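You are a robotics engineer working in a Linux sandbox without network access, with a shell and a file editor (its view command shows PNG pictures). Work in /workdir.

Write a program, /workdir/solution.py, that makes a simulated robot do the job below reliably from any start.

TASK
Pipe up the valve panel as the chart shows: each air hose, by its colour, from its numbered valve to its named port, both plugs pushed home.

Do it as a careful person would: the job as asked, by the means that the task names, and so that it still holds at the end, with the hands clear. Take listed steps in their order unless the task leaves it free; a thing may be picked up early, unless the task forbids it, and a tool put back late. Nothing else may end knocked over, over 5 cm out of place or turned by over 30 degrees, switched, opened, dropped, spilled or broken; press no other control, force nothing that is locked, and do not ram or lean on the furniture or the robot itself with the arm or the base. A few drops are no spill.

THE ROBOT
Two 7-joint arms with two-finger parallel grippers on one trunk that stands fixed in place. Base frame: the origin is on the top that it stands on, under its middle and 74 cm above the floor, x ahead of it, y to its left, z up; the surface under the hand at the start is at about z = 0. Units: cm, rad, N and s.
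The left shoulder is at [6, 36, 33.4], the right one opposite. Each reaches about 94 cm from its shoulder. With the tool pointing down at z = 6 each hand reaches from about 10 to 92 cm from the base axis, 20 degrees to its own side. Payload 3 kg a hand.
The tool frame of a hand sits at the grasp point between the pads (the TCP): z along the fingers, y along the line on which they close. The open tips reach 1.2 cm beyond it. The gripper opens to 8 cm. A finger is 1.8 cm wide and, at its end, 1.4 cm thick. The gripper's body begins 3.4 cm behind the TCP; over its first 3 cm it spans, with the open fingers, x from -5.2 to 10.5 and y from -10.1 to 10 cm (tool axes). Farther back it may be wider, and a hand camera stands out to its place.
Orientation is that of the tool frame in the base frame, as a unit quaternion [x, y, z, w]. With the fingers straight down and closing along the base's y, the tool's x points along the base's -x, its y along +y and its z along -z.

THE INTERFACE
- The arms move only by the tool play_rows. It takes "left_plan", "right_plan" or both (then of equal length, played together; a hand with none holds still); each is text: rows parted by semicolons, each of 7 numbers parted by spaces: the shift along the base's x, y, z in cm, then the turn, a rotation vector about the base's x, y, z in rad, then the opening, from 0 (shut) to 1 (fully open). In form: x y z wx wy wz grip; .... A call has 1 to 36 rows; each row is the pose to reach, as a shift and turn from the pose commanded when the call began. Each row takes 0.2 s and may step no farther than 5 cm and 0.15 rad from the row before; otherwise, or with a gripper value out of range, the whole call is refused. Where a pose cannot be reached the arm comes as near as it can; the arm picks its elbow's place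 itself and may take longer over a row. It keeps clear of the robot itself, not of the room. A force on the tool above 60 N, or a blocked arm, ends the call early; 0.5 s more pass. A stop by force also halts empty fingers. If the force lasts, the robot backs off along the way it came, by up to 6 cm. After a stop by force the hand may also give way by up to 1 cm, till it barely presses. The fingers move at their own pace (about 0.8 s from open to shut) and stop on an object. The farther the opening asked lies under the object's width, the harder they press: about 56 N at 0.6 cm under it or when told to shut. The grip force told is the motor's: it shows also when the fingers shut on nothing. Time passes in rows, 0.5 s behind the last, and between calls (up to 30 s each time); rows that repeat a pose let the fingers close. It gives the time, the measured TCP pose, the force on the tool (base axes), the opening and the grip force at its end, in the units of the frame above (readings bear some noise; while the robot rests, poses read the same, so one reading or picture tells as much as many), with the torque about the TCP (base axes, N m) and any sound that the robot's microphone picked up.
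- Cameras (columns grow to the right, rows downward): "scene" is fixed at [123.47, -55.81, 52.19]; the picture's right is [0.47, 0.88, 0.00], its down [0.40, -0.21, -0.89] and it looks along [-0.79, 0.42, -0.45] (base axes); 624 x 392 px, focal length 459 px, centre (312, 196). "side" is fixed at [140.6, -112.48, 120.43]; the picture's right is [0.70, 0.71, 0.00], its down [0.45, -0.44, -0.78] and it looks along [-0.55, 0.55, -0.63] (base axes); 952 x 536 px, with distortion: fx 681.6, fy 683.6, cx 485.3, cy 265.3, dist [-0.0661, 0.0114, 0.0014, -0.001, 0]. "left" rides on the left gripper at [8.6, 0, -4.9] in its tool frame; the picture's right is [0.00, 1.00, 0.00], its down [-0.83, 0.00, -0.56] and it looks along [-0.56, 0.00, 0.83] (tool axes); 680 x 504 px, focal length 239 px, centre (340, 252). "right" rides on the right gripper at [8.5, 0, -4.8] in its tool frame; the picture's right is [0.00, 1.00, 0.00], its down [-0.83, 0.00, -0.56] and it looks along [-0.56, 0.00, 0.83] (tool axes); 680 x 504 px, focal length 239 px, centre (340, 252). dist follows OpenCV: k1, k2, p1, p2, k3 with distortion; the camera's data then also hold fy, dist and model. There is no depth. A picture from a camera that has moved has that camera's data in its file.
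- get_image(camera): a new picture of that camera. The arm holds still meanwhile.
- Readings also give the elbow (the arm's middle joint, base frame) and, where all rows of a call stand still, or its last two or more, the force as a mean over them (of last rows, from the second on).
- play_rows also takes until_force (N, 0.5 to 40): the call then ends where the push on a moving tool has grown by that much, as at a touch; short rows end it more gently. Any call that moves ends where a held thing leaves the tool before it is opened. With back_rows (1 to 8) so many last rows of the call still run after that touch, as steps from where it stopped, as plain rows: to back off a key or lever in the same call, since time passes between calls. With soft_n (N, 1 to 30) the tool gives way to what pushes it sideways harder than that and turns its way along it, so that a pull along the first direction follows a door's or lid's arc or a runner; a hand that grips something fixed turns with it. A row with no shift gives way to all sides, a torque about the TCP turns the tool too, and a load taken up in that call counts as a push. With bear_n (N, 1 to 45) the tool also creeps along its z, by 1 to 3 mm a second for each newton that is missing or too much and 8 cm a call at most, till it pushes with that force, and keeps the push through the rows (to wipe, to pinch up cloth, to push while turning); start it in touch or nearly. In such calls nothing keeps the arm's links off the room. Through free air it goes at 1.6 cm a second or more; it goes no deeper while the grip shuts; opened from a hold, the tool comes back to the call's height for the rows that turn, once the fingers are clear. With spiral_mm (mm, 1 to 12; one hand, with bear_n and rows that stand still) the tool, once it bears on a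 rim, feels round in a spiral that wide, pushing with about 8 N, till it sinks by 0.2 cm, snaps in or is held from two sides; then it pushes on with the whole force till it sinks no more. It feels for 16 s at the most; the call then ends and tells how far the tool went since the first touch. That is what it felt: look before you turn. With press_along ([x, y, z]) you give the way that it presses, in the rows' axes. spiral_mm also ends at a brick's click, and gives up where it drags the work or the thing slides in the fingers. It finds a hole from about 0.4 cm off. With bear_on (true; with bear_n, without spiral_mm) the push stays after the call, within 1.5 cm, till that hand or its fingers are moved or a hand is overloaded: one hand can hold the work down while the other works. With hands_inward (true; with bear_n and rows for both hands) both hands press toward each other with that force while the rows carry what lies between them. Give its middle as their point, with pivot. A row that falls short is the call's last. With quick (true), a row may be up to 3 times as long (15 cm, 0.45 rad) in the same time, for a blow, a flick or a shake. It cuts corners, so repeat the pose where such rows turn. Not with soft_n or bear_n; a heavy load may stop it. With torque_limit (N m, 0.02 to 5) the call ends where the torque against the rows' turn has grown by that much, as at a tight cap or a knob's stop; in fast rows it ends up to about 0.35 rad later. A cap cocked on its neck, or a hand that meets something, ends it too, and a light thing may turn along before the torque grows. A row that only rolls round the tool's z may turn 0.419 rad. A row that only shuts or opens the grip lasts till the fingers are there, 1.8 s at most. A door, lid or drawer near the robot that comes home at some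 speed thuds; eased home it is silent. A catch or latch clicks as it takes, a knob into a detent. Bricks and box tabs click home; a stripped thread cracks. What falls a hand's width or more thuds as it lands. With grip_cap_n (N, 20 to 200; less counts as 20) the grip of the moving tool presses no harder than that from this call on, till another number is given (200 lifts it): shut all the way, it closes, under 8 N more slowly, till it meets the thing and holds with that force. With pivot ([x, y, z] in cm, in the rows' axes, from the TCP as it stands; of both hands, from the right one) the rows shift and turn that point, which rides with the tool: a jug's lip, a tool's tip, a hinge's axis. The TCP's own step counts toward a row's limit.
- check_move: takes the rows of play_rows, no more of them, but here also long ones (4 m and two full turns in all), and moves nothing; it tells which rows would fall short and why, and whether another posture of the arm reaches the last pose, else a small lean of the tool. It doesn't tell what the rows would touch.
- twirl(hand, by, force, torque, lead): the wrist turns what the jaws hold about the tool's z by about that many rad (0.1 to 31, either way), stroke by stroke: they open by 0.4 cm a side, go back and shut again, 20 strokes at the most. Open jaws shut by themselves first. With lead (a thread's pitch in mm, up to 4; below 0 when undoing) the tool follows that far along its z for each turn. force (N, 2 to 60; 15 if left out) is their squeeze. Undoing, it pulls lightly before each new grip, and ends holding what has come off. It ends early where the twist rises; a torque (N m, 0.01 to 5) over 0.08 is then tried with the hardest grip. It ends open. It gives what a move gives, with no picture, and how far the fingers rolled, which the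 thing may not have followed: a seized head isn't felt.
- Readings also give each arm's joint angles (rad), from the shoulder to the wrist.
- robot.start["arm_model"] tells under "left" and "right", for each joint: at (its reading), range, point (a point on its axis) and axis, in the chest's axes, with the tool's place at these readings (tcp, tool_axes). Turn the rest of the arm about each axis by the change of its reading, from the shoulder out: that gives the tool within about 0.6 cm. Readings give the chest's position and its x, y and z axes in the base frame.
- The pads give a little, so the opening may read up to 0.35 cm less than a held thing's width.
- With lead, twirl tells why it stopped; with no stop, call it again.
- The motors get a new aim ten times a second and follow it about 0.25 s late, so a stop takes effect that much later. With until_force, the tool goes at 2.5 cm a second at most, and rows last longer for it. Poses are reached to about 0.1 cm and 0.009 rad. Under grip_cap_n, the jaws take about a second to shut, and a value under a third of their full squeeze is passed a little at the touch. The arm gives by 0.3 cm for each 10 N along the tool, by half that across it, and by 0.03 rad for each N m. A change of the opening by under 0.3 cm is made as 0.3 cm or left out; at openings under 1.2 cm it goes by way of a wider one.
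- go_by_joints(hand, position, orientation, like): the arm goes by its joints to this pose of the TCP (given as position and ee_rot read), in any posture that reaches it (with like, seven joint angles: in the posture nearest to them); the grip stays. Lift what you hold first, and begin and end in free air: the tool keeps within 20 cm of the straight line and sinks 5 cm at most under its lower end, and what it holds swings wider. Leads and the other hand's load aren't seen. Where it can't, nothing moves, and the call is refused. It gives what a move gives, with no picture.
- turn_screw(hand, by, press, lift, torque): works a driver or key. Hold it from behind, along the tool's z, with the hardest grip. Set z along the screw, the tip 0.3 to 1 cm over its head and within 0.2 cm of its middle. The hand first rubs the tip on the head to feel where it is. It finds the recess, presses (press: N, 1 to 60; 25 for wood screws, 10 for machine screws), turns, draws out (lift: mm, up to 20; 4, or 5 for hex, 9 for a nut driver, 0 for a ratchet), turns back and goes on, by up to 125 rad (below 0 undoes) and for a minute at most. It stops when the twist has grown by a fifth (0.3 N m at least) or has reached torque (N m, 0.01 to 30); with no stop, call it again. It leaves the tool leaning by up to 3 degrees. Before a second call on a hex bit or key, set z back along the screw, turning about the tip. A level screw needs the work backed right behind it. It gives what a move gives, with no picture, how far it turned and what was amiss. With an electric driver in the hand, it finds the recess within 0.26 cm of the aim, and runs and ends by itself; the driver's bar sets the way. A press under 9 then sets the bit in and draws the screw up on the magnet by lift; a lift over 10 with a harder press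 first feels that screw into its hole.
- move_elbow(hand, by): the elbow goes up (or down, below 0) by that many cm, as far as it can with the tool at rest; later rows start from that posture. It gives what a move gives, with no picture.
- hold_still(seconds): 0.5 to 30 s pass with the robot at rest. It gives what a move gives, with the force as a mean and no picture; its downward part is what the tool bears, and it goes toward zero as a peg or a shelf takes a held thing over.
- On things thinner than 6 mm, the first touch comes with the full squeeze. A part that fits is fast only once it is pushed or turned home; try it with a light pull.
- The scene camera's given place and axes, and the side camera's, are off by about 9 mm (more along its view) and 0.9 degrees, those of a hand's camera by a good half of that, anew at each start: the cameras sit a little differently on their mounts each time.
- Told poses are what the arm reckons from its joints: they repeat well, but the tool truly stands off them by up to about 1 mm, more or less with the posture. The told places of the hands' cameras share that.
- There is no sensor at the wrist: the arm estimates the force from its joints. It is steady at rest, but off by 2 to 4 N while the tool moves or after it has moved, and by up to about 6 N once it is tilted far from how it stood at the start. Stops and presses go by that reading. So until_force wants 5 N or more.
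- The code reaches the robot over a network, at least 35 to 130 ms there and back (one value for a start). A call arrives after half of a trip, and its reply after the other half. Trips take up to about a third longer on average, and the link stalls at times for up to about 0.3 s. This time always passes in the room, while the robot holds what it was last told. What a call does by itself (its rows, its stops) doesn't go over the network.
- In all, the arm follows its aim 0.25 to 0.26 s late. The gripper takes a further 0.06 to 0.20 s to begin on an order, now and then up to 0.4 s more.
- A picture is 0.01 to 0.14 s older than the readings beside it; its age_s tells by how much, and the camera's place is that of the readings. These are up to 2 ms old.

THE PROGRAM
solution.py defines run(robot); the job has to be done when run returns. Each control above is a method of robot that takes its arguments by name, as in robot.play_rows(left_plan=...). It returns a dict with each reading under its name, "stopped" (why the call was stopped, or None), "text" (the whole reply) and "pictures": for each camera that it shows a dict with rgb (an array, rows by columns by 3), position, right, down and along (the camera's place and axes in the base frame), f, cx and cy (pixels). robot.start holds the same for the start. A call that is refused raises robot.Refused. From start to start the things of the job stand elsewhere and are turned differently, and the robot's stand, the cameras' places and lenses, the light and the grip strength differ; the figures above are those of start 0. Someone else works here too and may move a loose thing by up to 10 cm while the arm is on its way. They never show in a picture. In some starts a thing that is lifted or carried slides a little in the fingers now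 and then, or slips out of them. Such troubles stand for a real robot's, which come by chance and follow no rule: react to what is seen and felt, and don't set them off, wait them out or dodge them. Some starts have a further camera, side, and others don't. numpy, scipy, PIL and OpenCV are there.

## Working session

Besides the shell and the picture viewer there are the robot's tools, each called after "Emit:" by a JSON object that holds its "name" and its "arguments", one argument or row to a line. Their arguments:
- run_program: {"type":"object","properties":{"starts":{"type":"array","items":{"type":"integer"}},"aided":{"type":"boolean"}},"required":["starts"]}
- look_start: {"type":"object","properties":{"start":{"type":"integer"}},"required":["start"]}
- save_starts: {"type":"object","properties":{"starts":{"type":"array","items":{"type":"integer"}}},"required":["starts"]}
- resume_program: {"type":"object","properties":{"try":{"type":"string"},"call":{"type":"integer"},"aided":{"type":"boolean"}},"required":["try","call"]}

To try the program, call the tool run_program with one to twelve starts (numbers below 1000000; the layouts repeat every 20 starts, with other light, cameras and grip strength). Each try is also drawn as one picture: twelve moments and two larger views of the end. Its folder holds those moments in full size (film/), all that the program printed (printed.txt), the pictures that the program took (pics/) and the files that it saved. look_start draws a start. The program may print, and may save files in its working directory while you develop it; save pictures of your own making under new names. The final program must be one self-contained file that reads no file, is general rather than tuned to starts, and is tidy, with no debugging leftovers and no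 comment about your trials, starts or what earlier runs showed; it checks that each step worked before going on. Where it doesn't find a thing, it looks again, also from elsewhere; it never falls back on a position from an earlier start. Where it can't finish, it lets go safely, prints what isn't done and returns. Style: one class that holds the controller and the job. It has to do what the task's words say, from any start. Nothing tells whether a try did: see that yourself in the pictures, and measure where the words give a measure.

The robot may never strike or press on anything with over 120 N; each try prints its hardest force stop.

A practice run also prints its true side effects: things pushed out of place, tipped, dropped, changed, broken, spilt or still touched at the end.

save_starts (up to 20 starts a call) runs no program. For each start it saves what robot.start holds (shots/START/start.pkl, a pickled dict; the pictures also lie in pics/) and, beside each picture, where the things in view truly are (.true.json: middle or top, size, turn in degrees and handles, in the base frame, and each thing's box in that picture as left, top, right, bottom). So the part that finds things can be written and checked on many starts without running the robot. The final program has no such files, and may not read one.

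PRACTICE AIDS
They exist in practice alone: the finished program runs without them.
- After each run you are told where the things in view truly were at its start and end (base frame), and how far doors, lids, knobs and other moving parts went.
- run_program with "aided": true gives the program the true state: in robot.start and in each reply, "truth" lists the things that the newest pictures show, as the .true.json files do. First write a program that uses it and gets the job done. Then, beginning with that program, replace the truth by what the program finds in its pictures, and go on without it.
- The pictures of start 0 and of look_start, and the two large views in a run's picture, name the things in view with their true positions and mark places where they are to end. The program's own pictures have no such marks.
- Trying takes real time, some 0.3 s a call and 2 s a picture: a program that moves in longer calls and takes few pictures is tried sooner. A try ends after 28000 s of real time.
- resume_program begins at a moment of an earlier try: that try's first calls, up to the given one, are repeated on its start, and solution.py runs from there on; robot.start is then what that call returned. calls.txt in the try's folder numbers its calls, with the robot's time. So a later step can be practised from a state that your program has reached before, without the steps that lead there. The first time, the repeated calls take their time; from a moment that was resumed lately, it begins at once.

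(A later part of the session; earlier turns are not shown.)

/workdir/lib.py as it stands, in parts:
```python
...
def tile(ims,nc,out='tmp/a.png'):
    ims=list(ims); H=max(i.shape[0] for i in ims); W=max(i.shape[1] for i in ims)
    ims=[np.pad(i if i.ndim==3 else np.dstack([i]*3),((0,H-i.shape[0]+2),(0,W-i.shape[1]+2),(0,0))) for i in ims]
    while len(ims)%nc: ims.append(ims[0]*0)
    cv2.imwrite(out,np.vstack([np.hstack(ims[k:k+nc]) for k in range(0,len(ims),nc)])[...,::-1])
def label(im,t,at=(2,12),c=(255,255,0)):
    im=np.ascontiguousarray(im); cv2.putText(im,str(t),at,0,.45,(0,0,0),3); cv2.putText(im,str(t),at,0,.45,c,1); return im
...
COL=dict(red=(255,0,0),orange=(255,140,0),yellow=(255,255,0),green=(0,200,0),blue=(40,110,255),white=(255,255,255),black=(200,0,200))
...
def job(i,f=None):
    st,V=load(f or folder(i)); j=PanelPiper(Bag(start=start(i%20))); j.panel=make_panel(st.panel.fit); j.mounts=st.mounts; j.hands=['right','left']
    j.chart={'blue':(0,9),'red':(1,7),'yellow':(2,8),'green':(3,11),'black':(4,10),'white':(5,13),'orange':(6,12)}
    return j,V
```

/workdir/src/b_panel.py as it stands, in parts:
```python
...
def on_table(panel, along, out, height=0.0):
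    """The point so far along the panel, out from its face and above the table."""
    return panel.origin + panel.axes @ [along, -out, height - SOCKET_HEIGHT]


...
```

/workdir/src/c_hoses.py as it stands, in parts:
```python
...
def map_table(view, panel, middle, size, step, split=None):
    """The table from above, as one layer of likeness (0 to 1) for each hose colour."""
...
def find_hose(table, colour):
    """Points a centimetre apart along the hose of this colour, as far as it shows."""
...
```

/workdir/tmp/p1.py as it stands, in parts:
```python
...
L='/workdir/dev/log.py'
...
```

```bash
cd /workdir && cat src/b_panel.py src/c_hoses.py src/c_tchart.py
```

```text
# ---------------------------------------------------------------- the panel
# Panel coordinates run from the first valve's socket: along the row, into the panel, up.


def make_panel(fit):
    """The panel from its first socket's place, its yaw, its pitch and the first port's offset."""
    along, inward = level(fit[3]), level(fit[3] + np.pi / 2)
    offsets = np.r_[np.arange(ROWS) * fit[4], fit[5] + np.arange(ROWS) * fit[4]]
    return Bag(fit=fit, origin=fit[:3], along=along, inward=inward, heading=bearing(inward),
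               axes=np.column_stack([along, inward, UP]), length=offsets[-1], pitch=fit[4],
               sockets=fit[:3] + offsets[:, None] * along, table=fit[2] - SOCKET_HEIGHT,
               seated=set())


def on_table(panel, along, out, height=0.0):
    """The point so far along the panel, out from its face and above the table."""
    return panel.origin + panel.axes @ [along, -out, height - SOCKET_HEIGHT]


def guess_panel(views):
    """A rough panel from overhead views, by its row of white valves with black coils; or None."""
    xs, ys = span(-10, 115, 0.5), span(-80, 80, 0.5)
    tops = []
    for view in views:
        pixels = project(view, lattice(VALVE_TOP * UP, level(0), level(np.pi / 2), xs, ys))
        grey = sample(view.rgb, pixels).mean(-1) / np.median(view.rgb)
        tops.append(np.float32(in_frame(view, pixels) * np.clip(grey - 1, -0.6, 0.4)))
    x, y = np.meshgrid(span(-17, 17, 0.5), span(-17, 17, 0.5))
    best, found = 0.2, None
    for yaw in np.radians(np.arange(0, 360, 1.5)):
        along, depth = x * np.cos(yaw) + y * np.sin(yaw), y * np.cos(yaw) - x * np.sin(yaw)
        comb = np.cos(2 * np.pi * along / PITCH) * (abs(along) < PITCH * ROWS / 2)
        valves, coils = ramp(abs(depth - 2.7), 2.5, 2.0), ramp(abs(depth - 6.5), 1.8, 1.3)
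        kernel = comb * (valves - coils) + 0.4 * np.maximum(comb, 0) * (valves - 1.45 * coils)
        score = np.max([cv2.filter2D(top, -1, 2 * kernel / abs(kernel).sum()) for top in tops], 0)
        if score.max() > best:
            best, (row, column) = score.max(), np.unravel_index(score.argmax(), score.shape)
            first = np.array([xs[column], ys[row], SOCKET_HEIGHT]) - 3 * PITCH * level(yaw)
            found = make_panel(np.r_[first, yaw, PITCH, FIRST_PORT])
    return found


def ring_pattern():
    radius = np.hypot(*np.meshgrid(span(-1.35, 1.35, 0.05), span(-1.35, 1.35, 0.05)))
    pattern = np.zeros(radius.shape + (3,)) + (30, 35, 42)
    for edge, colour in ((1.1, (160, 160, 165)), (0.8, (20, 80, 160)), (0.36, (15, 15, 15))):
        pattern += ramp(radius, edge + 0.025, edge - 0.025)[..., None] * (colour - pattern)
    return cv2.GaussianBlur(pattern.astype(np.float32), (0, 0), 1.4)


RING_PATTERN = ring_pattern()


def sockets_in_view(view, panel):
    rays = panel.sockets - view.place
    return np.flatnonzero(in_frame(view, project(view, panel.sockets), 12)
                          & (unit(rays) @ panel.inward > 0.3))


def find_rings(view, panel, wide, tall):
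    """Numbers and pixels of the empty sockets that show near where the panel puts them."""
    columns, rows = span(-1.35 - wide, 1.35 + wide, 0.05), span(-1.35 - tall, 1.35 + tall, 0.05)
    numbers, pixels = [], []
    for number in sockets_in_view(view, panel):
        socket = panel.sockets[number]
        patch = sample(view.rgb, project(view, lattice(socket, panel.along, UP, columns, rows)))
        score = cv2.matchTemplate(patch.astype(np.float32), RING_PATTERN, cv2.TM_CCOEFF_NORMED)
        row, column = np.unravel_index(score.argmax(), score.shape)
        if score.max() < 0.78 or not (0 < row < len(score) - 1 and 0 < column < len(score.T) - 1):
            continue
        fine = [(after - before) / (4 * peak - 2 * before - 2 * after) for before, peak, after
                in (score[row, column - 1:column + 2], score[row - 1:row + 2, column])]
        shift = (np.array([column, row]) + fine) * 0.05 - [wide, tall]
        numbers.append(number)
        pixels.append(project(view, socket + shift[0] * panel.along + shift[1] * UP))
    return numbers, np.array(pixels)


def adjust(panel, mounts, sightings):
    """Fits the panel and the hand cameras' mounting errors to all sightings of sockets."""
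    def misfits(values):
        sockets = make_panel(values[:6]).sockets
        errors = dict(zip(HANDS, values[6:].reshape(2, 6)))
        parts = [(values[4:6] - [PITCH, FIRST_PORT]) * [0.5, 0.06],
                 values[6:] * np.tile([0.2, 0.2, 0.1, 15, 15, 15], 2)]
        for view, numbers, pixels in sightings:
            seen = project(remount(view, errors[view.camera]), sockets[numbers])
            distance = np.linalg.norm(sockets[numbers] - view.place, axis=1, keepdims=True)
            parts.append(((seen - pixels) * np.minimum(distance, 25) / view.focal).ravel())
        return np.concatenate(parts)

    start = np.r_[panel.fit, mounts["left"], mounts["right"]]
    values = least_squares(misfits, start, loss="soft_l1", f_scale=0.1, x_scale="jac").x
    return make_panel(values[:6]), dict(zip(HANDS, values[6:].reshape(2, 6)))


# ---------------------------------------------------------------- the hoses


def hue_and_chroma(colours):
    red, green, blue = np.moveaxis(colours, -1, 0)
    a, b = red - (green + blue) / 2, 0.866 * (green - blue)
    return (np.degrees(np.arctan2(b, a)) + 60) % 360 - 60, np.hypot(a, b)


def split_red_from_orange(hues):
    split = 11.0
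    for _ in range(6):
        red, orange = hues[abs(hues - split + 9) < 9], hues[abs(hues - split - 9) < 9]
        if min(len(red), len(orange)) > 100:
            split = (np.median(red) + np.median(orange)) / 2
    return split


def name_hues(hue, split):
    bands = {"red": (split - 22, split), "orange": (split, split + 20), "yellow": (split + 20, 65),
             "green": (105, 170), "blue": (190, 235)}
    return {colour: ramp(hue, low - 2, low + 2) * ramp(hue, high + 2, high - 2)
            for colour, (low, high) in bands.items()}


def map_table(view, panel, middle, size, step, split=None):
    """The table from above, as one layer of likeness (0 to 1) for each hose colour."""
    corner = middle - size[0] / 2 * panel.along + size[1] / 2 * panel.inward
    points = lattice(corner, panel.along, -panel.inward, *(span(0, side, step) for side in size))
    pixels, coarse = project(view, points), cv2.resize(points, (2 * size[0], 2 * size[1]))
    sight = np.min([room_distance(panel, coarse + part * (view.place - coarse))
                    for part in span(0, 0.7, 0.1)], axis=0)
    seen = in_frame(view, pixels) & (cv2.resize(sight, points.shape[1::-1]) > 0.8)
    picture = sample(cv2.GaussianBlur(view.rgb, (0, 0), 0.6), pixels)
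    picture[~seen] = np.median(picture[seen], axis=0) if seen.any() else 128
    balanced = picture / np.median(picture, axis=(0, 1))
    grey = np.uint8(np.clip(100 * balanced.mean(-1), 1, 255))
    ground = cv2.medianBlur(cv2.morphologyEx(cv2.blur(grey, (3, 3)), cv2.MORPH_CLOSE,
                                             disc(1.5 / step)), 2 * round(4.5 / step) + 1)
    hue, chroma = hue_and_chroma(balanced * 100 / np.maximum(ground, 80)[..., None])
    light, neutral = grey / np.maximum(ground, 70), ramp(chroma, 0.2, 0.1)
    split = split or split_red_from_orange(hue[chroma > 0.3])
    signs = {colour: (share * chroma, 0.33) for colour, share in name_hues(hue, split).items()}
    plates = np.maximum(abs(points[..., 0] - 2) - 4, abs(abs(points[..., 1]) - 36)) < 11
    ridge = grey / cv2.morphologyEx(grey, cv2.MORPH_OPEN, disc(1.2 / step)) - 1
    signs["white"] = neutral * ramp(light, 0.96, 1.05) * np.minimum(ridge - 0.05, 0.25), 0.2
    dark = np.float32(neutral * np.minimum(0.7 - light, 0.34) * ~plates)
    signs["black"] = neutral * cv2.morphologyEx(dark, cv2.MORPH_CLOSE, disc(0.45 / step)), 0.34
    layers = {}
    for colour, (sign, least) in signs.items():
        full = max(np.quantile(sign * seen, 1 - 2 / (size[0] * size[1])), least)
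        layers[colour] = ramp(sign * seen, 0.25 * full, 0.8 * full)
    others = {colour: np.max([layers[name] for name in layers if name != colour], axis=0)
              for colour in layers}
    return Bag(corner=corner, axes=np.column_stack([panel.along, -panel.inward]) / step, step=step,
               points=points, layers=layers, others=others, seen=seen, split=split, eye=view.place, picture=picture)


def read_map(table, layer, points):
    pixels = (points - table.corner) @ table.axes
    return map_coordinates(layer, np.moveaxis(pixels[..., ::-1], -1, 0), order=1, mode="nearest")


def patch(place, heading, lengthwise, crosswise):
    """The points of a level rectangle, laid out about a place and a heading."""
    return lattice(place, level(heading), level(heading + np.pi / 2), lengthwise, crosswise)


def crowding(table, colour, place, heading, long, wide):
    """The area (cm2) that other hoses cover in a rectangle with these half sides."""
    points = patch(place, heading, span(-long, long, 0.2), span(-wide, wide, 0.2))
    return 0.04 * (read_map(table, table.others[colour], points) > 0.6).sum()


def hemmed_in(table, plug):
    """Whether another hose lies where the fingers have to stand beside this plug."""
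    middle = plug.place - GRIP_BACK * level(plug.heading)
    return crowding(table, plug.colour, middle, plug.heading, 1.2, 2.6) > 0.15


def centre_on_hose(table, colour, place, heading):
    """The middle of the hose that passes near a place; None if there is none."""
    points = patch(place, heading, span(-0.8, 0.8, 0.2), span(-1.5, 1.5, 0.05))
    profile = np.convolve(read_map(table, table.layers[colour], points).mean(1),
                          np.hanning(17) / 8, "same")
    return points[profile.argmax()].mean(0) if profile.max() > 0.3 else None


def follow(table, gain, place):
    """The smooth line from a place that gathers the most gain: its score and its points."""
    bends, headings = span(-0.5, 0.5, 0.1), np.arange(6) * np.pi / 3
    lines, scores = np.tile(place, (6, 1, 1)), np.zeros(6)
    best, line = 0, lines[0]
    for _ in range(HOSE_LENGTH + 8):
        headings = (headings[:, None] + bends).ravel()
        lines = np.repeat(lines, len(bends), axis=0)
        ends = lines[:, -1] + np.column_stack([np.cos(headings), np.sin(headings), 0 * headings])
        again = np.linalg.norm(lines - ends[:, None], axis=-1).min(1) < 0.8
        scores = (scores[:, None] - 3 * bends ** 2).ravel() + read_map(table, gain, ends) - again
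        order = np.argsort(-scores)
        cells = np.round(np.column_stack([ends[:, :2] * 3, headings * 5])) @ [1e6, 1e3, 1]
        keep = order[np.sort(np.unique(cells[order], return_index=True)[1])[:80]]
        lines = np.concatenate([lines, ends[:, None]], axis=1)[keep]
        headings, scores = headings[keep], scores[keep]
        if scores[0] > best:
            best, line = scores[0], lines[0]
    return best, line


def longest_stretch(table, colour, layer):
    covered = np.maximum(table.others[colour], ~table.seen)
    gain = np.maximum(layer, 0.15 * covered) - 0.25
    _, pieces, sizes, _ = cv2.connectedComponentsWithStats(np.uint8(layer > 0.4))
    found = [(0, np.empty((0, 3)))]
    for piece in 1 + np.argsort(-sizes[1:, cv2.CC_STAT_AREA])[:3]:
        seed = table.points[pieces == piece][layer[pieces == piece].argmax()]
        if not any((np.linalg.norm(line - seed, axis=1) < 1).any() for _, line in found):
            found.append(follow(table, gain, follow(table, gain, seed)[1][-1]))
    return max(found, key=lambda pair: pair[0])[1]


def gap_cost(table, line, more):
    """How unlikely it is that one stretch of hose goes on as the other; hidden parts count little."""
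    open_table = cv2.erode(np.uint8(table.seen), disc(1.2 / table.step))
    seen = read_map(table, open_table, np.linspace(line[-1], more[0], 12)).mean()
    return np.linalg.norm(line[-1] - more[0]) * (0.2 + 0.8 * seen)


def find_hose(table, colour):
    """Points a centimetre apart along the hose of this colour, as far as it shows."""
    layer = cv2.GaussianBlur(table.layers[colour], (0, 0), 0.15 / table.step)
    line = longest_stretch(table, colour, layer)
    while 8 < len(line) < HOSE_LENGTH - 3:
        pixels = np.int32((line - table.corner) @ table.axes)
        cv2.polylines(layer, [pixels], False, 0, round(1.8 / table.step))
        more = longest_stretch(table, colour, layer)
        if len(more) < 4:
            break
        line, more = min(product((line, line[::-1]), (more, more[::-1])),
                         key=lambda pair: gap_cost(table, *pair))
        gap = round(np.linalg.norm(line[-1] - more[0]))
        if gap_cost(table, line, more) > 6 or len(line) + gap + len(more) > HOSE_LENGTH + 9:
            break
        line = np.vstack([line, np.linspace(line[-1], more[0], gap + 1)[1:-1], more])
    return line


def plug_pattern():
    """Where a plug and its hose's end show their colour from above, and how much that counts."""
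    lengthwise, crosswise = span(-4.0, 3.4, 0.15), span(-1.35, 1.35, 0.15)
    ahead, aside = np.meshgrid(lengthwise, abs(crosswise))
    radius = np.interp(ahead, [-2.3, -1.6], [0.33, 0.78])
    shown = ramp(aside - radius, 0.15, -0.15) * ramp(ahead, 0.9, 0.6)
    weight = np.where(ahead < -2.6, 0.6, 1.0) * ~((aside < 0.5) & (ahead > 0.9) & (ahead < 2.3))
    return Bag(lengthwise=lengthwise, crosswise=crosswise, shown=shown,
               weight=weight / np.linalg.norm(weight * shown))


PLUG_PATTERN = plug_pattern()


def fit_plug(table, colour, place, heading):
    """The plug of this colour near a place and heading, with the share of it that fits badly."""
    pattern, nudges = PLUG_PATTERN, 0.03 * np.eye(3)

    def misfits(values):
        points = patch(np.r_[values[:2], 0], values[2], pattern.lengthwise, pattern.crosswise)
        shown = read_map(table, table.layers[colour], points)
        covered = read_map(table, table.others[colour], points)
        return (pattern.weight * (shown - pattern.shown) * (1 - 0.4 * covered)).ravel()

    def slopes(values):
        return np.transpose([misfits(values + n) - misfits(values - n) for n in nudges]) / 0.06

    spots = patch(place, heading, span(-2.4, 1.8, 0.6), span(-1, 1, 0.5)).reshape(-1, 3)
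    start = min((np.r_[spot[:2], heading + swing] for spot in spots for swing in (-0.3, 0, 0.3)),
                key=lambda values: (misfits(values) ** 2).sum())
    fit = least_squares(misfits, start, slopes, max_nfev=15)
    return Bag(colour=colour, place=np.r_[fit.x[:2], table.corner[2]], heading=fit.x[2],
               pitch=0.0, doubt=2 * fit.cost, eye=table.eye)


def in_depth(plug, again):
    """A plug with its height and pitch, from two sightings that both took it to lie flat."""
    ray = plug.place - plug.eye
    first, second = (np.cross(p.place - p.eye, level(p.heading)) for p in (plug, again))
    place = plug.eye + ray * (second @ (again.eye - plug.eye)) / (second @ ray)
    axis = unit(np.cross(first, second))
    axis *= np.sign(axis @ level(plug.heading))
    return Bag(**{**vars(plug), "place": place, "heading": bearing(axis), "pitch": np.arcsin(axis[2])})


# ---------------------------------------------------------------- the chart


def chart_plane(panel):
    down = -0.5 * panel.inward - 0.866 * UP
    return lattice(on_table(panel, 30, -12), panel.along, down, span(-28, 28, 0.1),
                   span(-27, -1, 0.1))


def label_plane(panel, socket):
    return lattice(socket, panel.along, -UP, span(-2.05, 2.05, 0.05), span(-3.8, -1.5, 0.05))


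def word_shape(ink):
    """A word's picture cut to its ink and brought to one size, as a unit vector."""
    ink = ramp(ink, np.percentile(ink, 25), np.percentile(ink, 99) + 1e-3)
    left, top, width, height = cv2.boundingRect(np.uint8(ink > 0.45))
    word = cv2.resize(ink[top:top + max(height, 1), left:left + max(width, 1)], (64, 16))
    word = cv2.GaussianBlur(word, (0, 0), 1.0) - cv2.GaussianBlur(word, (0, 0), 6.0)
    return unit(word.ravel() + 1e-9)


def read_chart(chart_view, label_view, panel):
    """For each colour the numbers of its valve's and its port's socket; None if unsure."""
    sheet = sample(chart_view.rgb, project(chart_view, chart_plane(panel)))
    sheet = np.float32(sheet / np.percentile(sheet, 75, axis=(0, 1)))
    (hue, chroma), grey = hue_and_chroma(sheet), sheet.mean(-1)
    shares = name_hues(hue, split_red_from_orange(hue[chroma > 0.3]))
    masks = {colour: share * chroma > 0.22 for colour, share in shares.items()}
    barred = sum(mask.sum(0) > 3 for mask in masks.values()) >= 4
    barred = barred & (grey[:, [max(barred.argmax() - 8, 0)]] > 0.65)
    masks["black"] = (grey < 0.45) & (chroma < 0.12)
    middles, spreads = {}, []
    for colour, mask in masks.items():
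        mask = cv2.morphologyEx(np.uint8(mask & barred), cv2.MORPH_OPEN, disc(4))
        spots = np.argwhere(mask)[:, ::-1]
        if len(spots) < 600:
            return None
        ends = [spots[abs(spots[:, 0] - x) < 15].mean(0) for x in np.percentile(spots[:, 0], [1, 99])]
        middles[colour] = np.mean(ends, axis=0)
        spreads.append(ends[1] - ends[0])
    bar, colours = np.median(spreads, axis=0), sorted(middles, key=lambda c: middles[c][1])
    places = np.array([middles[colour] for colour in colours])
    gaps = np.diff(places[:, 1])
    rows = np.r_[0, np.cumsum(np.round(gaps / np.median(gaps)))].astype(int)
    if rows[-1] >= ROWS or len(set(rows)) < len(rows):
        return None
    down, first = np.polyfit(rows, places, 1)
    labels = np.array([word_shape(sample(label_view.rgb, project(
        label_view, label_plane(panel, socket))).mean(-1)) for socket in panel.sockets[ROWS:]])
    best, chart = 0.45, None
    for white in set(range(rows[-1] - ROWS + 1, ROWS)) - set(rows):
        order = sorted(zip([*rows, white], [*colours, "white"]))
        words = np.array([word_shape(-sample(grey, lattice(
            first + row * down, bar, down, span(0.565, 1.08, 0.004), span(-0.5, 0.5, 0.04))))
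            for row, _ in order])
        likeness = words @ labels.T
        valves, ports = linear_sum_assignment(-likeness)
        if likeness[valves, ports].min() > best:
            best = likeness[valves, ports].min()
            chart = {order[valve][1]: (valve, ROWS + port) for valve, port in zip(valves, ports)}
    return chart
```

```bash
cd /workdir; cat dev/log.py dev/full.py build.sh; cat tmp/ed.py; ls tmp runs | head -80; df -h . | tail -1
```

```text
import pickle, time, traceback
np.set_printoptions(precision=2, suppress=True, linewidth=200)
class Spy:
    """dev: logs calls to log.txt and keeps pictures"""
    def __init__(s, robot):
        s.r=robot; s.start=robot.start; s.Refused=robot.Refused; s.lines=[]; s.n=0; s.t=0; s.pics=[]; s.job=None; s.truth=robot.start.get('truth')
    def log(s,*a): s.lines.append(' '.join(str(x) for x in a))
    def __getattr__(s,name):
        def call(**kw):
            s.n+=1
            if s.t>CAP and name=='get_image': raise TimeoutError
            h=kw.get('hand') or kw.get('camera') or ('left' if 'left_plan' in kw else 'right')
            opts={k:v for k,v in kw.items() if k not in('left_plan','right_plan','hand','orientation','position','like','press_along')}
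            try: r=getattr(s.r,name)(**kw)
            except s.Refused as e:
                s.log(s.n,name,h,'REFUSED',str(e)[:300],np.array(kw.get('like',0))); raise
            s.truth=r.get('truth',s.truth)
            if name=='get_image':
                p=dict(r['pictures'][h]); p['cam']=h; p['n']=s.n; p['truth']=s.truth; p['tag']=traceback.extract_stack()[-3].name+'/'+traceback.extract_stack()[-4].name
                p['rgb']=cv2.imencode('.png',p['rgb'])[1]; s.pics.append(p); s.log(s.n,'pic',len(s.pics)-1,h,p['tag'])
            elif h+'_position' in r:
                q=np.array(r[h+'_joint angles']); s.t=r['t']
                heard=[l for l in r['text'].split('\n') if l.startswith('heard')]
                s.log(s.n,r['t'],name[:4],h[0],r[h+'_position'],'F',r[h+'_contact_force'],'w',r[h+'_grip_width'],'q',q,('dq %.2f'%abs(q-kw['like']).max()) if 'like' in kw else '',opts or '',heard or '',(r['stopped'] or '')[:150])
            return r
        return call
    def save(s):
        open('log.txt','w').write('\n'.join(s.lines)+'\n')
        j=s.job
        state={k:v for k,v in vars(j).items() if k not in('robot','reply','sightings')}
        pickle.dump(dict(pics=s.pics,state=state),open('data.pkl','wb'))
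def fmt(x):
    if isinstance(x,(float,np.floating)): return '%.2f'%x
    if isinstance(x,(tuple,list)): return '('+' '.join(fmt(y) for y in x)+')'
    return str(x)
def _note(self,*a,**k):
    spy=self.robot; out=[fmt(x) for x in a]
    if 'colour' in k: spy.colour=k['colour']
    if 'plug' in k: spy.colour=k['plug'].colour
    tr=[x for x in (spy.truth or []) if x['name']==str(vars(spy).get('colour'))+' hose plug']
    if 'hand' in k and tr:
        p,R=self.pose(k['hand']); x=min(tr,key=lambda x:np.linalg.norm(x['centre']-p)); h=bearing(R[:,2]); d=x['centre']-p
        out+=['inhand',fmt((d@level(h),d@level(h+np.pi/2),d[2])),'tilt',str(x.get('tilt'))]
    if 'plug' in k and tr:
        p=k['plug']; x=min(tr,key=lambda x:np.linalg.norm(x['centre']-p.place)); d=p.place-x['centre']; out+=['err',fmt((d@level(p.heading),d@level(p.heading+np.pi/2),d[2])),'tilt',str(x.get('tilt'))]
    if 'end' in k or 'table' in k:
        T=k.get('table') or self.table; im=T.picture.copy(); px=lambda p:np.round((np.asarray(p)-T.corner)@T.axes).astype(np.int32)
        p=k['end'].plug if 'end' in k else k.get('plug')
        if 'end' in k: cv2.polylines(im,[px(k['end'].line)],False,(255,0,255))
        if p: cv2.polylines(im,[px(patch(p.place,p.heading,np.array([-2.2,2.2]),np.array([-1.2,1.2])).reshape(4,3)[[0,1,3,2]])],True,(0,255,255))
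        cv2.imwrite('%s_%03d.jpg'%('s' if 'end' in k else 'c',spy.n),im[...,::-1])
    if k.get('shot'):
        for cam in (k['hand'],'side' if 'side' in spy.start['pictures'] else 'scene'):
            spy.n+=1; cv2.imwrite('%s_%03d.jpg'%('h' if cam==k['hand'] else 'o',spy.n),spy.r.get_image(camera=cam)['pictures'][cam]['rgb'][...,::-1])
    if a[0]=='WORK': out.append('t%d'%spy.t)
    spy.log('#' if a[0].isupper() else '#   ',spy.n,*out)
PanelPiper.note=_note
CAP=1100
def run(robot):
    spy=Spy(robot); j=spy.job=PanelPiper(spy); t=time.process_time()
    try:
        j.pipe_up()
    except TimeoutError: pass
    finally:
        print('seated',len(j.panel.seated),'setbacks',j.setbacks.astype(int),'rounds',sum('WORK' in l for l in spy.lines),'cpu',round(time.process_time()-t)); spy.save()
#!/bin/bash
# build.sh [dev file]: concatenates src into solution.py, with a dev tail if given
cd /workdir; cat src/*.py > solution.py
if [ -n "$1" ]; then cat dev/log.py "$1" >> solution.py; fi
python3 -c "compile(open('solution.py').read(),'s','exec')"
import re
def sub(f,a,b):
    s=open(f).read(); assert s.count(a)==1,(f,a,s.count(a)); open(f,'w').write(s.replace(a,b))
def put(f,name,text):
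    """replaces a def (function or method) by name"""
    s=open(f).read(); m=re.search(r'^( *)def %s\('%name,s,re.M); assert m,name
    ind=m.group(1); e=re.compile(r'\n+(?=^ {0,%d}\S)|\n*\Z'%len(ind),re.M).search(s,m.end())
    open(f,'w').write(s[:m.start()]+text.strip('\n')+s[e.start():])
H,G,P,C,T,A,J=('/workdir/src/%s.py'%n for n in '0_head a_geom b_panel c_hoses c_tchart d_arm e_job'.split())
runs:
002_start3
003_start3
004_start3
005_start3
006_start20
006_start21
006_start22
006_start24
006_start25
006_start27
006_start28
006_start29
006_start30
006_start34
007_start0
007_start3
008_start1
008_start10
008_start2
008_start4
008_start5
008_start6
008_start7
008_start8
008_start9
009_start11
009_start12
009_start13
009_start14
009_start15
009_start16
009_start17
009_start18
009_start19
010_start3
011_start0
011_start1
011_start12
011_start13
011_start14
011_start16
011_start3
011_start4
011_start5
011_start8
012_start1

tmp:
G.pkl
a.png
b.png
ed.py
h0.png
h1.png
ins.py
l.sh
m.py
m0.png
m1.png
m2.png
o1
o2
p1.py
s.py
t.py
t2.py
t3.py
t4.py
t5.py
t6.py
t7.py
t8.py
x3.npy
/dev/vda        252G  3.1G   79G   4% /
```

```bash
cd /workdir && cat lib.py; cat tmp/t3.py; cat tmp/t5.py; cat tmp/t7.py; cat tmp/s.py; cat tmp/l.sh; cat tmp/m.py; cat tmp/t6.py
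```

```text
import glob,pickle,sys,time,json
for _f in sorted(glob.glob('/workdir/src/*.py')): exec(compile(open(_f).read(),_f,'exec'))
np.set_printoptions(precision=3,suppress=True,linewidth=170)
def start(i): return pickle.load(open(f'/workdir/shots/{i}/start.pkl','rb'))
def tile(ims,nc,out='tmp/a.png'):
    ims=list(ims); H=max(i.shape[0] for i in ims); W=max(i.shape[1] for i in ims)
    ims=[np.pad(i if i.ndim==3 else np.dstack([i]*3),((0,H-i.shape[0]+2),(0,W-i.shape[1]+2),(0,0))) for i in ims]
    while len(ims)%nc: ims.append(ims[0]*0)
    cv2.imwrite(out,np.vstack([np.hstack(ims[k:k+nc]) for k in range(0,len(ims),nc)])[...,::-1])
def label(im,t,at=(2,12),c=(255,255,0)):
    im=np.ascontiguousarray(im); cv2.putText(im,str(t),at,0,.45,(0,0,0),3); cv2.putText(im,str(t),at,0,.45,c,1); return im
def load(folder):
    D=pickle.load(open(f'{folder}/data.pkl','rb')); st=Bag(**D['state']); V=[]
    for p in D['pics']:
        p['rgb']=cv2.imdecode(p['rgb'],1); v=remount(make_view(p,p['cam']),st.mounts[p['cam']]); v.tag=p['tag']; v.truth=p['truth']; v.n=p['n']; V.append(v)
    return st,V
def folder(i): return sorted(glob.glob(f'/workdir/runs/00[789]_start{i}'))[-1]
COL=dict(red=(255,0,0),orange=(255,140,0),yellow=(255,255,0),green=(0,200,0),blue=(40,110,255),white=(255,255,255),black=(200,0,200))
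def paint(T):
    return np.clip(sum(l[...,None]*np.array(COL[c]) for c,l in T.layers.items()),0,255).astype(np.uint8)
def px(T,p): return np.round((np.asarray(p)-T.corner)@T.axes).astype(np.int32)
def job(i,f=None):
    st,V=load(f or folder(i)); j=PanelPiper(Bag(start=start(i%20))); j.panel=make_panel(st.panel.fit); j.mounts=st.mounts; j.hands=['right','left']
    j.chart={'blue':(0,9),'red':(1,7),'yellow':(2,8),'green':(3,11),'black':(4,10),'white':(5,13),'orange':(6,12)}
    return j,V
exec(open('lib.py').read())
for i in map(int,sys.argv[1:]):
    j,V=job(i); P=j.panel; v=[v for v in V if v.tag.startswith('run')][0]
    j.table=map_table(v,P,on_table(P,30,22,.6),(130,64),.15); out=[]; t=time.time()
    for e in sorted([e for c in j.chart for e in j.loose_ends(c)],key=j.urgency):
        u,d,_=(e.plug.place-P.origin)@P.axes; pl=j.plan_plugging(e.plug,e.socket); s='%s(%d,%d)'%(e.colour[:3],u,-d)+'*'*int(hemmed_in(j.table,e.plug))
        if pl: s+=pl.hand[0]+str(PLUG_GRIPS.index(pl.grip))
        else:
            p=j.plan_shift(e); s+='-' if not p else 'S%d/%.1f'%(p.hold.back,p.hold.skew)
        out.append(s)
    print(i,round(time.time()-t),' '.join(out),flush=True)
exec(open('lib.py').read())
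f=sys.argv[1]; j,V=job(int(f.split('start')[1]),'runs/'+f); P=j.panel; ims=[]
for n in map(int,sys.argv[2:]):
    v=[v for v in V if v.n==n][0]
    T=map_table(v,P,on_table(P,30,22,.6),(130,64),.15); im=paint(T)
    for c in j.chart:
        l=find_hose(T,c)
        if len(l)>3:
            for w in (l,l[::-1]):
                p=fit_plug(T,c,w[0],bearing(w[0]-w[3])); cv2.circle(im,px(T,w[0]).tolist(),6,COL[c]); label(im,'%d/%.2f'%(len(l),p.doubt),(px(T,w[0])+5).tolist(),COL[c])
    ims+=[T.picture[40:330,60:780],im[40:330,60:780]]
tile(ims,2)
exec(open('lib.py').read())
for i in map(int,sys.argv[1:]):
    j,V=job(i); P=j.panel; out=[]
    for s in (0,1,3,6,7,10,12,13):
        plug=Bag(place=on_table(P,30,15,.72),heading=P.heading,pitch=0)
        out.append('%d:'%s+'/'.join(''.join(str(k) for k,g in enumerate(PLUG_GRIPS) if j.plan(h,plug_route(P,plug,s,g).poses[5:])) for h in HANDS))
    print('\n',i,P.sockets[[0,13],:2].round(0).ravel(),*out,end='')
import sys,re
def f1(s): return re.sub(r'(-?\d+\.\d)\d*',r'\1',s)
for f in sys.argv[1:]:
    print('==',f); cur=''
    for l in open(f'/workdir/runs/{f}/log.txt'):
        if 'REFUSED' in l: cur+='R'
        if l[0]!='#':
            if 'stopped' in l and 'as much as' not in l and 'sank' not in l: cur+=' !%s:'%l.split()[0]+l[l.index('stopped'):].split(':',1)[-1][:45]
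            continue
        w=re.sub(r'[\[\]()]',' ',l).split()[1:]; k=w[1]; x=w[2:]
        tilt=' T'+w[w.index('tilt')+1] if 'tilt' in w and abs(float(w[w.index('tilt')+1])-90)>4 else ''
        if k=='WORK':
            print(cur) if cur else 0
            cur='%s %s %s%s (%.0f,%.0f,%.1f)'%(w[0],x[-1],x[0][:3],x[1],float(x[2]),-float(x[3]),float(x[4]))+(' d'+x[5] if float(x[5])>.15 else '')+(' L'+x[6] if abs(int(x[6])-66)>4 else '')+('' if x[7]=='True' else ' blk')+(' %s%s'%(x[8][0],x[9][1:]) if len(x)>10 else '')
        elif k=='shift': cur+=' S:'+('none' if x[0]=='None' else '%s b%s k%s l%s (%.0f,%.0f)'%(x[0][0],x[1],f1(x[2]),f1(x[3]),float(x[5]),-float(x[6])))
        elif k=='close': cur+=' closeNone' if x[0]=='None' else ' D'+x[0] if x[1] in('True','False') and float(x[0])>.15 else ''
        elif k=='stereo': cur+=' z%s p%s'%(x[1],x[2])+tilt if float(x[1])>.25 else ''
        elif k=='touch': cur+=(' h'+f1(x[0]) if abs(float(x[0]))>.15 else '')+' w'+f1(x[1])
        elif k=='carried': cur+=('' if x[0]=='True' else ' LOST/STOP@'+w[0]+' w'+x[1])+(tilt if ' S:' not in cur else '')
        elif k=='felt': cur+=' f'+f1(x[2])
        elif k=='push': cur+=' P'+x[0] if x[4]=='True' else ''
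        elif k=='failed': cur+=' x@'+w[0]
        elif k=='seated': cur+=' OK'
        else: cur+=' '+' '.join(w[1:5])
    print(cur)
#!/bin/bash
# l.sh folder from to [pattern]
awk -v a=$2 -v b=$3 '{n=($1=="#")?$2:$1} n>=a&&n<=b' /workdir/runs/$1/log.txt | grep -E "${4:-.}" | sed 's/ q \[[^]]*\]//; s/stopped in row.*hand)://; s/; the commanded.*//; s/the force on the tool changed.*/touch/; s/  */ /g' | cut -c1-150
import sys,cv2,numpy as np
# m.py folder ncols x0 x1 y0 y1 zoom names...
f=sys.argv[1]; nc=int(sys.argv[2]); x0,x1,y0,y1=map(int,sys.argv[3:7]); z=float(sys.argv[7]); ims=[]
for n in sys.argv[8:]:
    im=cv2.imread(f'runs/{f}/{n[0]}_{int(n[1:]):03d}.jpg')
    if n[0]=='s': im=cv2.resize(im[y0:y1,x0:x1],None,fx=z,fy=z)
    cv2.putText(im,n,(2,12),0,.45,(0,255,255),1); ims.append(im)
H=max(i.shape[0] for i in ims); W=max(i.shape[1] for i in ims)
ims=[np.pad(i,((0,H-i.shape[0]+2),(0,W-i.shape[1]+2),(0,0))) for i in ims]
while len(ims)%nc: ims.append(ims[0]*0)
cv2.imwrite('tmp/a.png',np.vstack([np.hstack(ims[k:k+nc]) for k in range(0,len(ims),nc)]))
exec(open('lib.py').read())
for f in sys.argv[1:]:
    j,V=job(int(f.split('start')[1]),f); P=j.panel; V=[v for v in V if 'chart' in v.tag]
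    print(f[5:],[(lambda c:c and c==j.chart)(read_chart(a,b,P)) for a,b in zip(V[::2],V[1::2])],end=' ')
```

View /workdir/start0/pics/000_side.png

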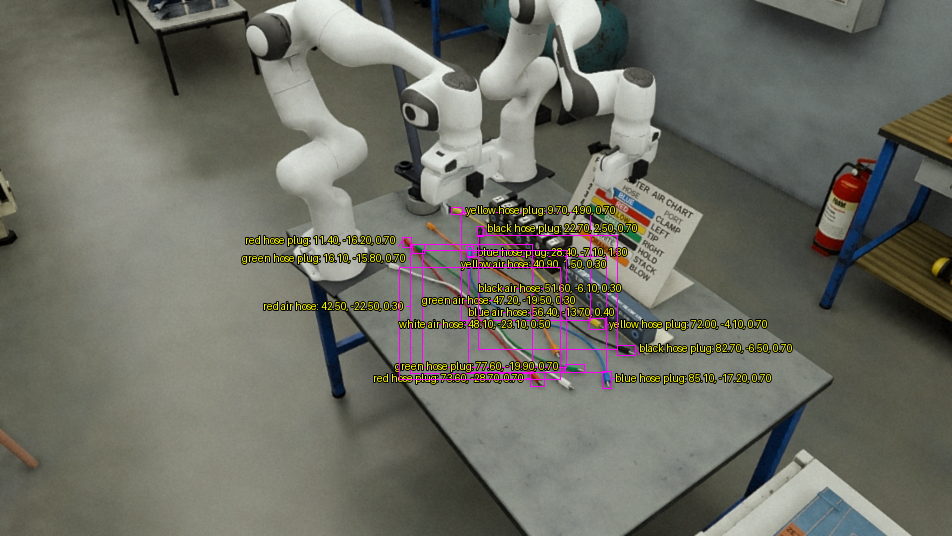

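```bash
cd /workdir && cat > tmp/t9.py <<'E'
exec(open('lib.py').read())
ims=[]; L={}
for i in range(20):
    j,V=job(i); P=j.panel; vs=[v for v in V if v.tag.startswith('run')]
    im=np.zeros((220,330,3),np.uint8)+60
    f=lambda p:np.int32(np.round(np.stack([165-np.asarray(p)[...,1]*2.2,210-np.asarray(p)[...,0]*2.2],-1)))
    for a,b,d in((-2.5,27.7,8.4),(P.length-27.7,P.length+2.5,5.4)):
        cv2.fillPoly(im,[f([on_table(P,a,0),on_table(P,b,0),on_table(P,b,-d),on_table(P,a,-d)])],(130,130,130))
    for y in(36,-36): cv2.rectangle(im,f([-9.6,y-9.5]).tolist(),f([13.2,y+9.5]).tolist(),(130,130,130),-1)
    cv2.rectangle(im,f([-7,-6]).tolist(),f([7,6]).tolist(),(130,130,130),-1)
    if vs:
        j.table=map_table(vs[0],P,on_table(P,30,22,.6),(130,64),.15); L[i]={}
        for c in j.chart:
            l=find_hose(j.table,c); L[i][c]=l
            if len(l)>3:
                cv2.polylines(im,[f(l)],False,COL[c],1,cv2.LINE_AA)
                for e in(l[0],l[-1]): cv2.circle(im,f(e).tolist(),2,COL[c],-1)
    ims.append(label(im,i))
pickle.dump(L,open('tmp/lines.pkl','wb'))
tile(ims,5)
E
python3 tmp/t9.py
```

```text
(no output)
```

View /workdir/tmp/a.png

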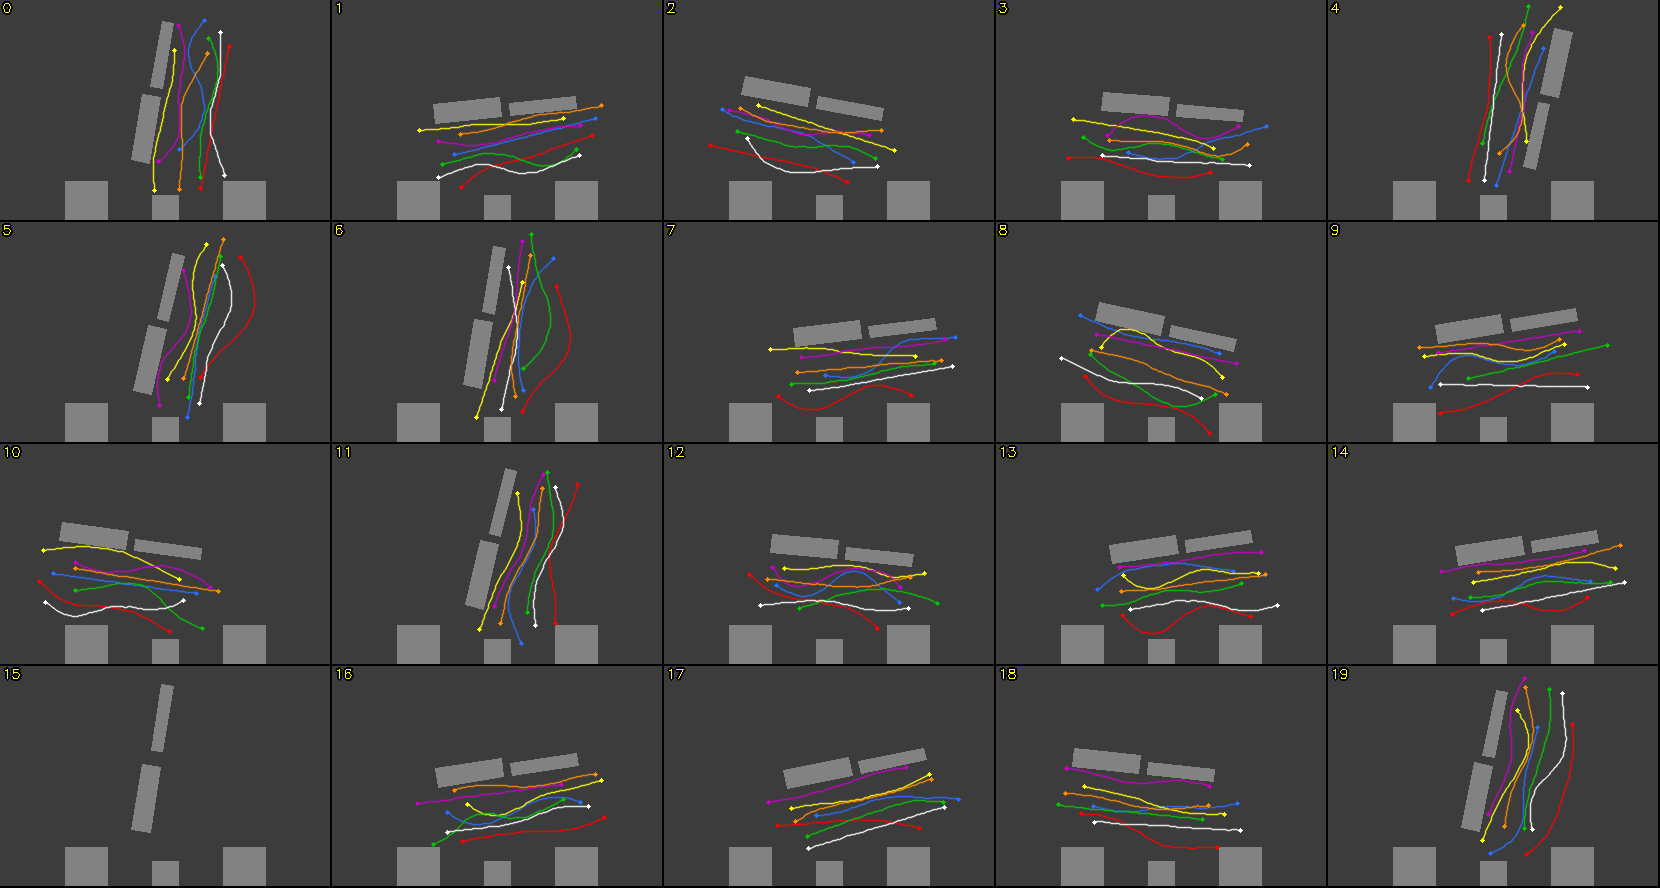

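```bash
cd /workdir && python3 tmp/s.py 011_start13 011_start8 | cut -c1-150; grep -n -A14 "shift (" runs/011_start13/log.txt | sed 's/ q \[[^]]*\]//' | cut -c1-130 | sed -n 1,22p
```

```text
== 011_start13
70 t102 bla4 (2,3,1.5) d0.23 S:r b57 k-0.8 l0.6 (12,15) w0.3
86 t133 yel2 (2,7,0.8) r.50 w1.4 f0.8 x@111 f0.8 P35 OK
123 t198 bla4 (16,2,1.3) d0.18 S:r b57 k0 l-0.0 (12,15)RRRR
140 t223 bla4 (16,3,1.4) d0.16 S:r b57 k0 l-0.3 (12,15) w0.3
159 t267 ora6 (1,13,1.5) r.32 w1.4 f0.5 P45 OK
184 t332 blu9 (51,11,-1.8) r.32 h0.7 w1.2
199 t354 bla4 (34,6,1.1) d0.17 L59 S:r b28 k0 l0.0 (8,6) w0.3
218 t394 yel8 (62,14,-1.7) l.50 h0.5 w1.4 f0.6 P35 OK
244 t453 ora12 (51,1,-1.6) d0.43 S:l b12 k0 l-0.0 (-6,13) w0.3
258 t485 ora12 (42,9,-0.5) r.32 z0.32 p-0.34 cannot follow
270 t505 blu9 (51,12,-1.7) blk S:r b0 k0 l-0.3 (7,1)RRRRR
288 t532 ora12 (42,9,-0.5) blk S:l b0 k0 l-0.0 (4,6) h0.5 w1.4
309 t573 gre11 (53,18,-1.3) l.32 w1.4 f0.7 P35 OK
330 t626 ora12 (47,13,-1.3) r.32 h0.6 w1.3 f-0.0 x@348 f-0.0 x@353 f0.4 x@366 f-0.1 x@371 f0.3 x@376
386 t775 whi5 (5,22,1.6) r.32 w1.4 f0.5 x@409 f0.8 x@422 f0.7 P35 OK
434 t876 blu9 (51,11,-1.8) S:r b19 k-1.1 l0.3 (-17,9) w0.3
450 t915 blu0 (2,5,1.9) S:l b34 k0 l0.0 (12,15) closeNone
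462 t940 blu0 (2,4,1.9) S:l b34 k0 l0.0 (12,15) closeNone
468 t956 ora12 (51,7,-1.1) S:l b7 k0 l0.3 (12,7) w0.4
484 t998 red1 (-1,24,0.5) r.32 w1.4 f0.7 P35 OK
509 t1057 blu0 (2,4,1.9) d0.30 S:l b41 k-0.8 l0.0 (19,4) h0.5 w0.0
525 t1089 blu0 (2,5,1.9) d0.36 S:l b41 k-0.4 l-0.3 (13,5) closeNone
531 t1099 blu9 (35,20,-1.1) L39 l.32
== 011_start8
60 t83 bla4 (-0,6,1.6) S:l b0 k0.4 l0.6 (-7,7) w1.4
77 t114 blu9 (55,3,-1.7) S:l b34 k1.1 l0.6 (-12,15) h0.4 w0.6
96 t155 blu9 (40,3,-1.1) S:l b57 k0 l-0.0 (-15,11) h0.1 w0.4
112 t185 bla10 (36,6,-1.0) S:r b12 k0 l0.0 (-4,6) h0.2 w0.4
131 t222 yel8 (59,12,-2.0) r.50 h0.2 w1.4 f0.9 P28 OK
151 t259 blu9 (25,2,-0.8) S:r b23 k0 l0.3 (-14,1) h0.1 w0.4
169 t299 blu9 (10,4,-1.1) S:l b23 k0 l0.3 (-19,4) h0.1 w0.4
190 t346 ora6 (-1,14,1.6) l.32RRR cannot follow
205 t364 gre3 (-1,16,1.1) r.32 h1.3 w2.3
222 t392 bla10 (34,15,-1.3) l.32 h0.7 w1.4 f0.8 P41 OK
250 t454 ora12 (62,20,-1.7) S:l b9 k0 l0.0 (-19,-2) h0.1 w0.4
266 t491 ora12 (44,18,-1.1) l.32 h0.1 w1.4 f0.6 P28 OK
287 t536 ora6 (-1,13,1.6) blk S:r b0 k0 l-0.0 (4,-2) h1.6 w2.3
302 t563 gre3 (-1,15,1.2) blk S:l b0 k0 l-0.0 (-13,-5) h1.5 w2.3
314 t584 whi13 (50,24,-1.7) S:l b0 k-0.4 l-0.0 (-6,-3) h0.1 w1.4
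329 t618 whi13 (45,21,-2.2) S:l b0 k0 l-0.0 (-4,-1) w1.4
345 t653 whi13 (41,20,-2.4) S:l b0 k0 l-0.0 (4,-1) w1.4
361 t690 gre11 (57,22,-0.8) S:l b0 k-0.4 l0.3 (-19,-0) w1.4
376 t725 whi13 (45,19,-2.3) S:l b0 k0 l0.3 (-4,-1) w1.4
392 t761 whi13 (42,18,-2.3) S:l b0 k0 l-0.0 (2,4) w1.4
408 t796 gre11 (38,22,0.1) l.32 w1.4 f0.6 P28 OK
429 t842 ora6 (-1,13,1.6) r.32 h1.6 w2.3
447 t869 whi13 (45,21,-2.3) S:r b0 k0 l0.3 (-4,0) h0.1 w1.4
463 t903 blu9 (-6,10,-0.5) L29 l.32 h0.6 w1.4 T82 f0.4 x@491 f0.8 P45 OK
505 t1002 whi13 (41,22,-2.6) S:l b0 k0 l-0.3 (3,-2) h0.1 w1.4
521 t1037 whi13 (46,20,-2.4) S:l b0 k0 l0.3 (-3,3) w1.4
536 t1069 ora6 (-1,13,1.6) blk S:l b0 k0 l0.0 (4,-2)RRRR h1.5 w2.3
554 t1093 red1 (-2,26,0.9) S:l b5 k-0.4 l0.6 (-16,-10) w0.4
72:#    70 shift (right 57 -0.80 0.64 16.55 [ 12.1  -14.65])
73-71 107.8 go_b r [49.47, -31.59, 20.67] F [0.8, 2.9, 2.2] w 8.0 dq 0.04   
74-72 109.1 go_b r [43.12, -40.91, 10.05] F [0.7, 1.3, -0.1] w 8.0 dq 0.02   
75-73 pic 22 right close_look/shift
76-#    73 close [0.2  0.01 0.  ]
77-74 110.9 play r [46.39, -37.59, 2.95] F [2.3, 1.4, 2.6] w 4.0    
78-75 115.1 play r [46.36, -37.59, 0.95] F [2.1, 2.6, 1.6] w 4.0  {'until_force': 7}  stopped in row 18 (right hand): the force on
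79-76 115.9 play r [46.34, -37.61, 1.06] F [1.6, 2.9, 0.5] w 4.0    
80-77 117.7 play r [46.34, -37.62, 1.06] F [1.5, 3.1, 0.5] w 0.39    
81-#    77 touch 0.01 0.39
82-78 120.9 play r [33.41, -51.72, 6.98] F [1.3, 3.7, 1.1] w 0.39    
83-#    78 carried True 0.39 inhand (-6.59 0.05 -3.98) tilt 56
84-79 121.9 play r [33.58, -51.65, 3.05] F [1.6, 4.2, 1.2] w 0.39    
85-80 125.9 play r [33.44, -51.8, 1.0] F [1.3, 2.6, 0.9] w 0.39  {'until_force': 7}  stopped in row 17 (right hand): the force on 
86-81 126.7 play r [33.46, -51.7, 1.0] F [1.3, 2.5, 0.7] w 0.39    
--
147:#    123 shift (right 57 0 -0.00 14.27 [ 11.73 -14.95])
148-124 203.8 go_b r [40.85, -41.55, 33.23] F [1.3, -0.2, 0.6] w 2.35 dq 0.03   
149-125 205.9 go_b r [35.97, -53.81, 16.86] F [1.9, 1.6, 2.0] w 2.35 dq 0.05   
150-126 go_by_joints right REFUSED it found no way there; nothing moved [ 0.74 -0.96 -1.63  2.86 -1.43  0.97 -1.2 ]
151-127 207.1 go_b r [34.74, -53.02, 13.13] F [0.1, 0.7, 0.6] w 2.35 dq 0.06   
152-128 209.1 play r [33.36, -51.31, 9.84] F [0.3, 1.1, 1.1] w 2.35    
```

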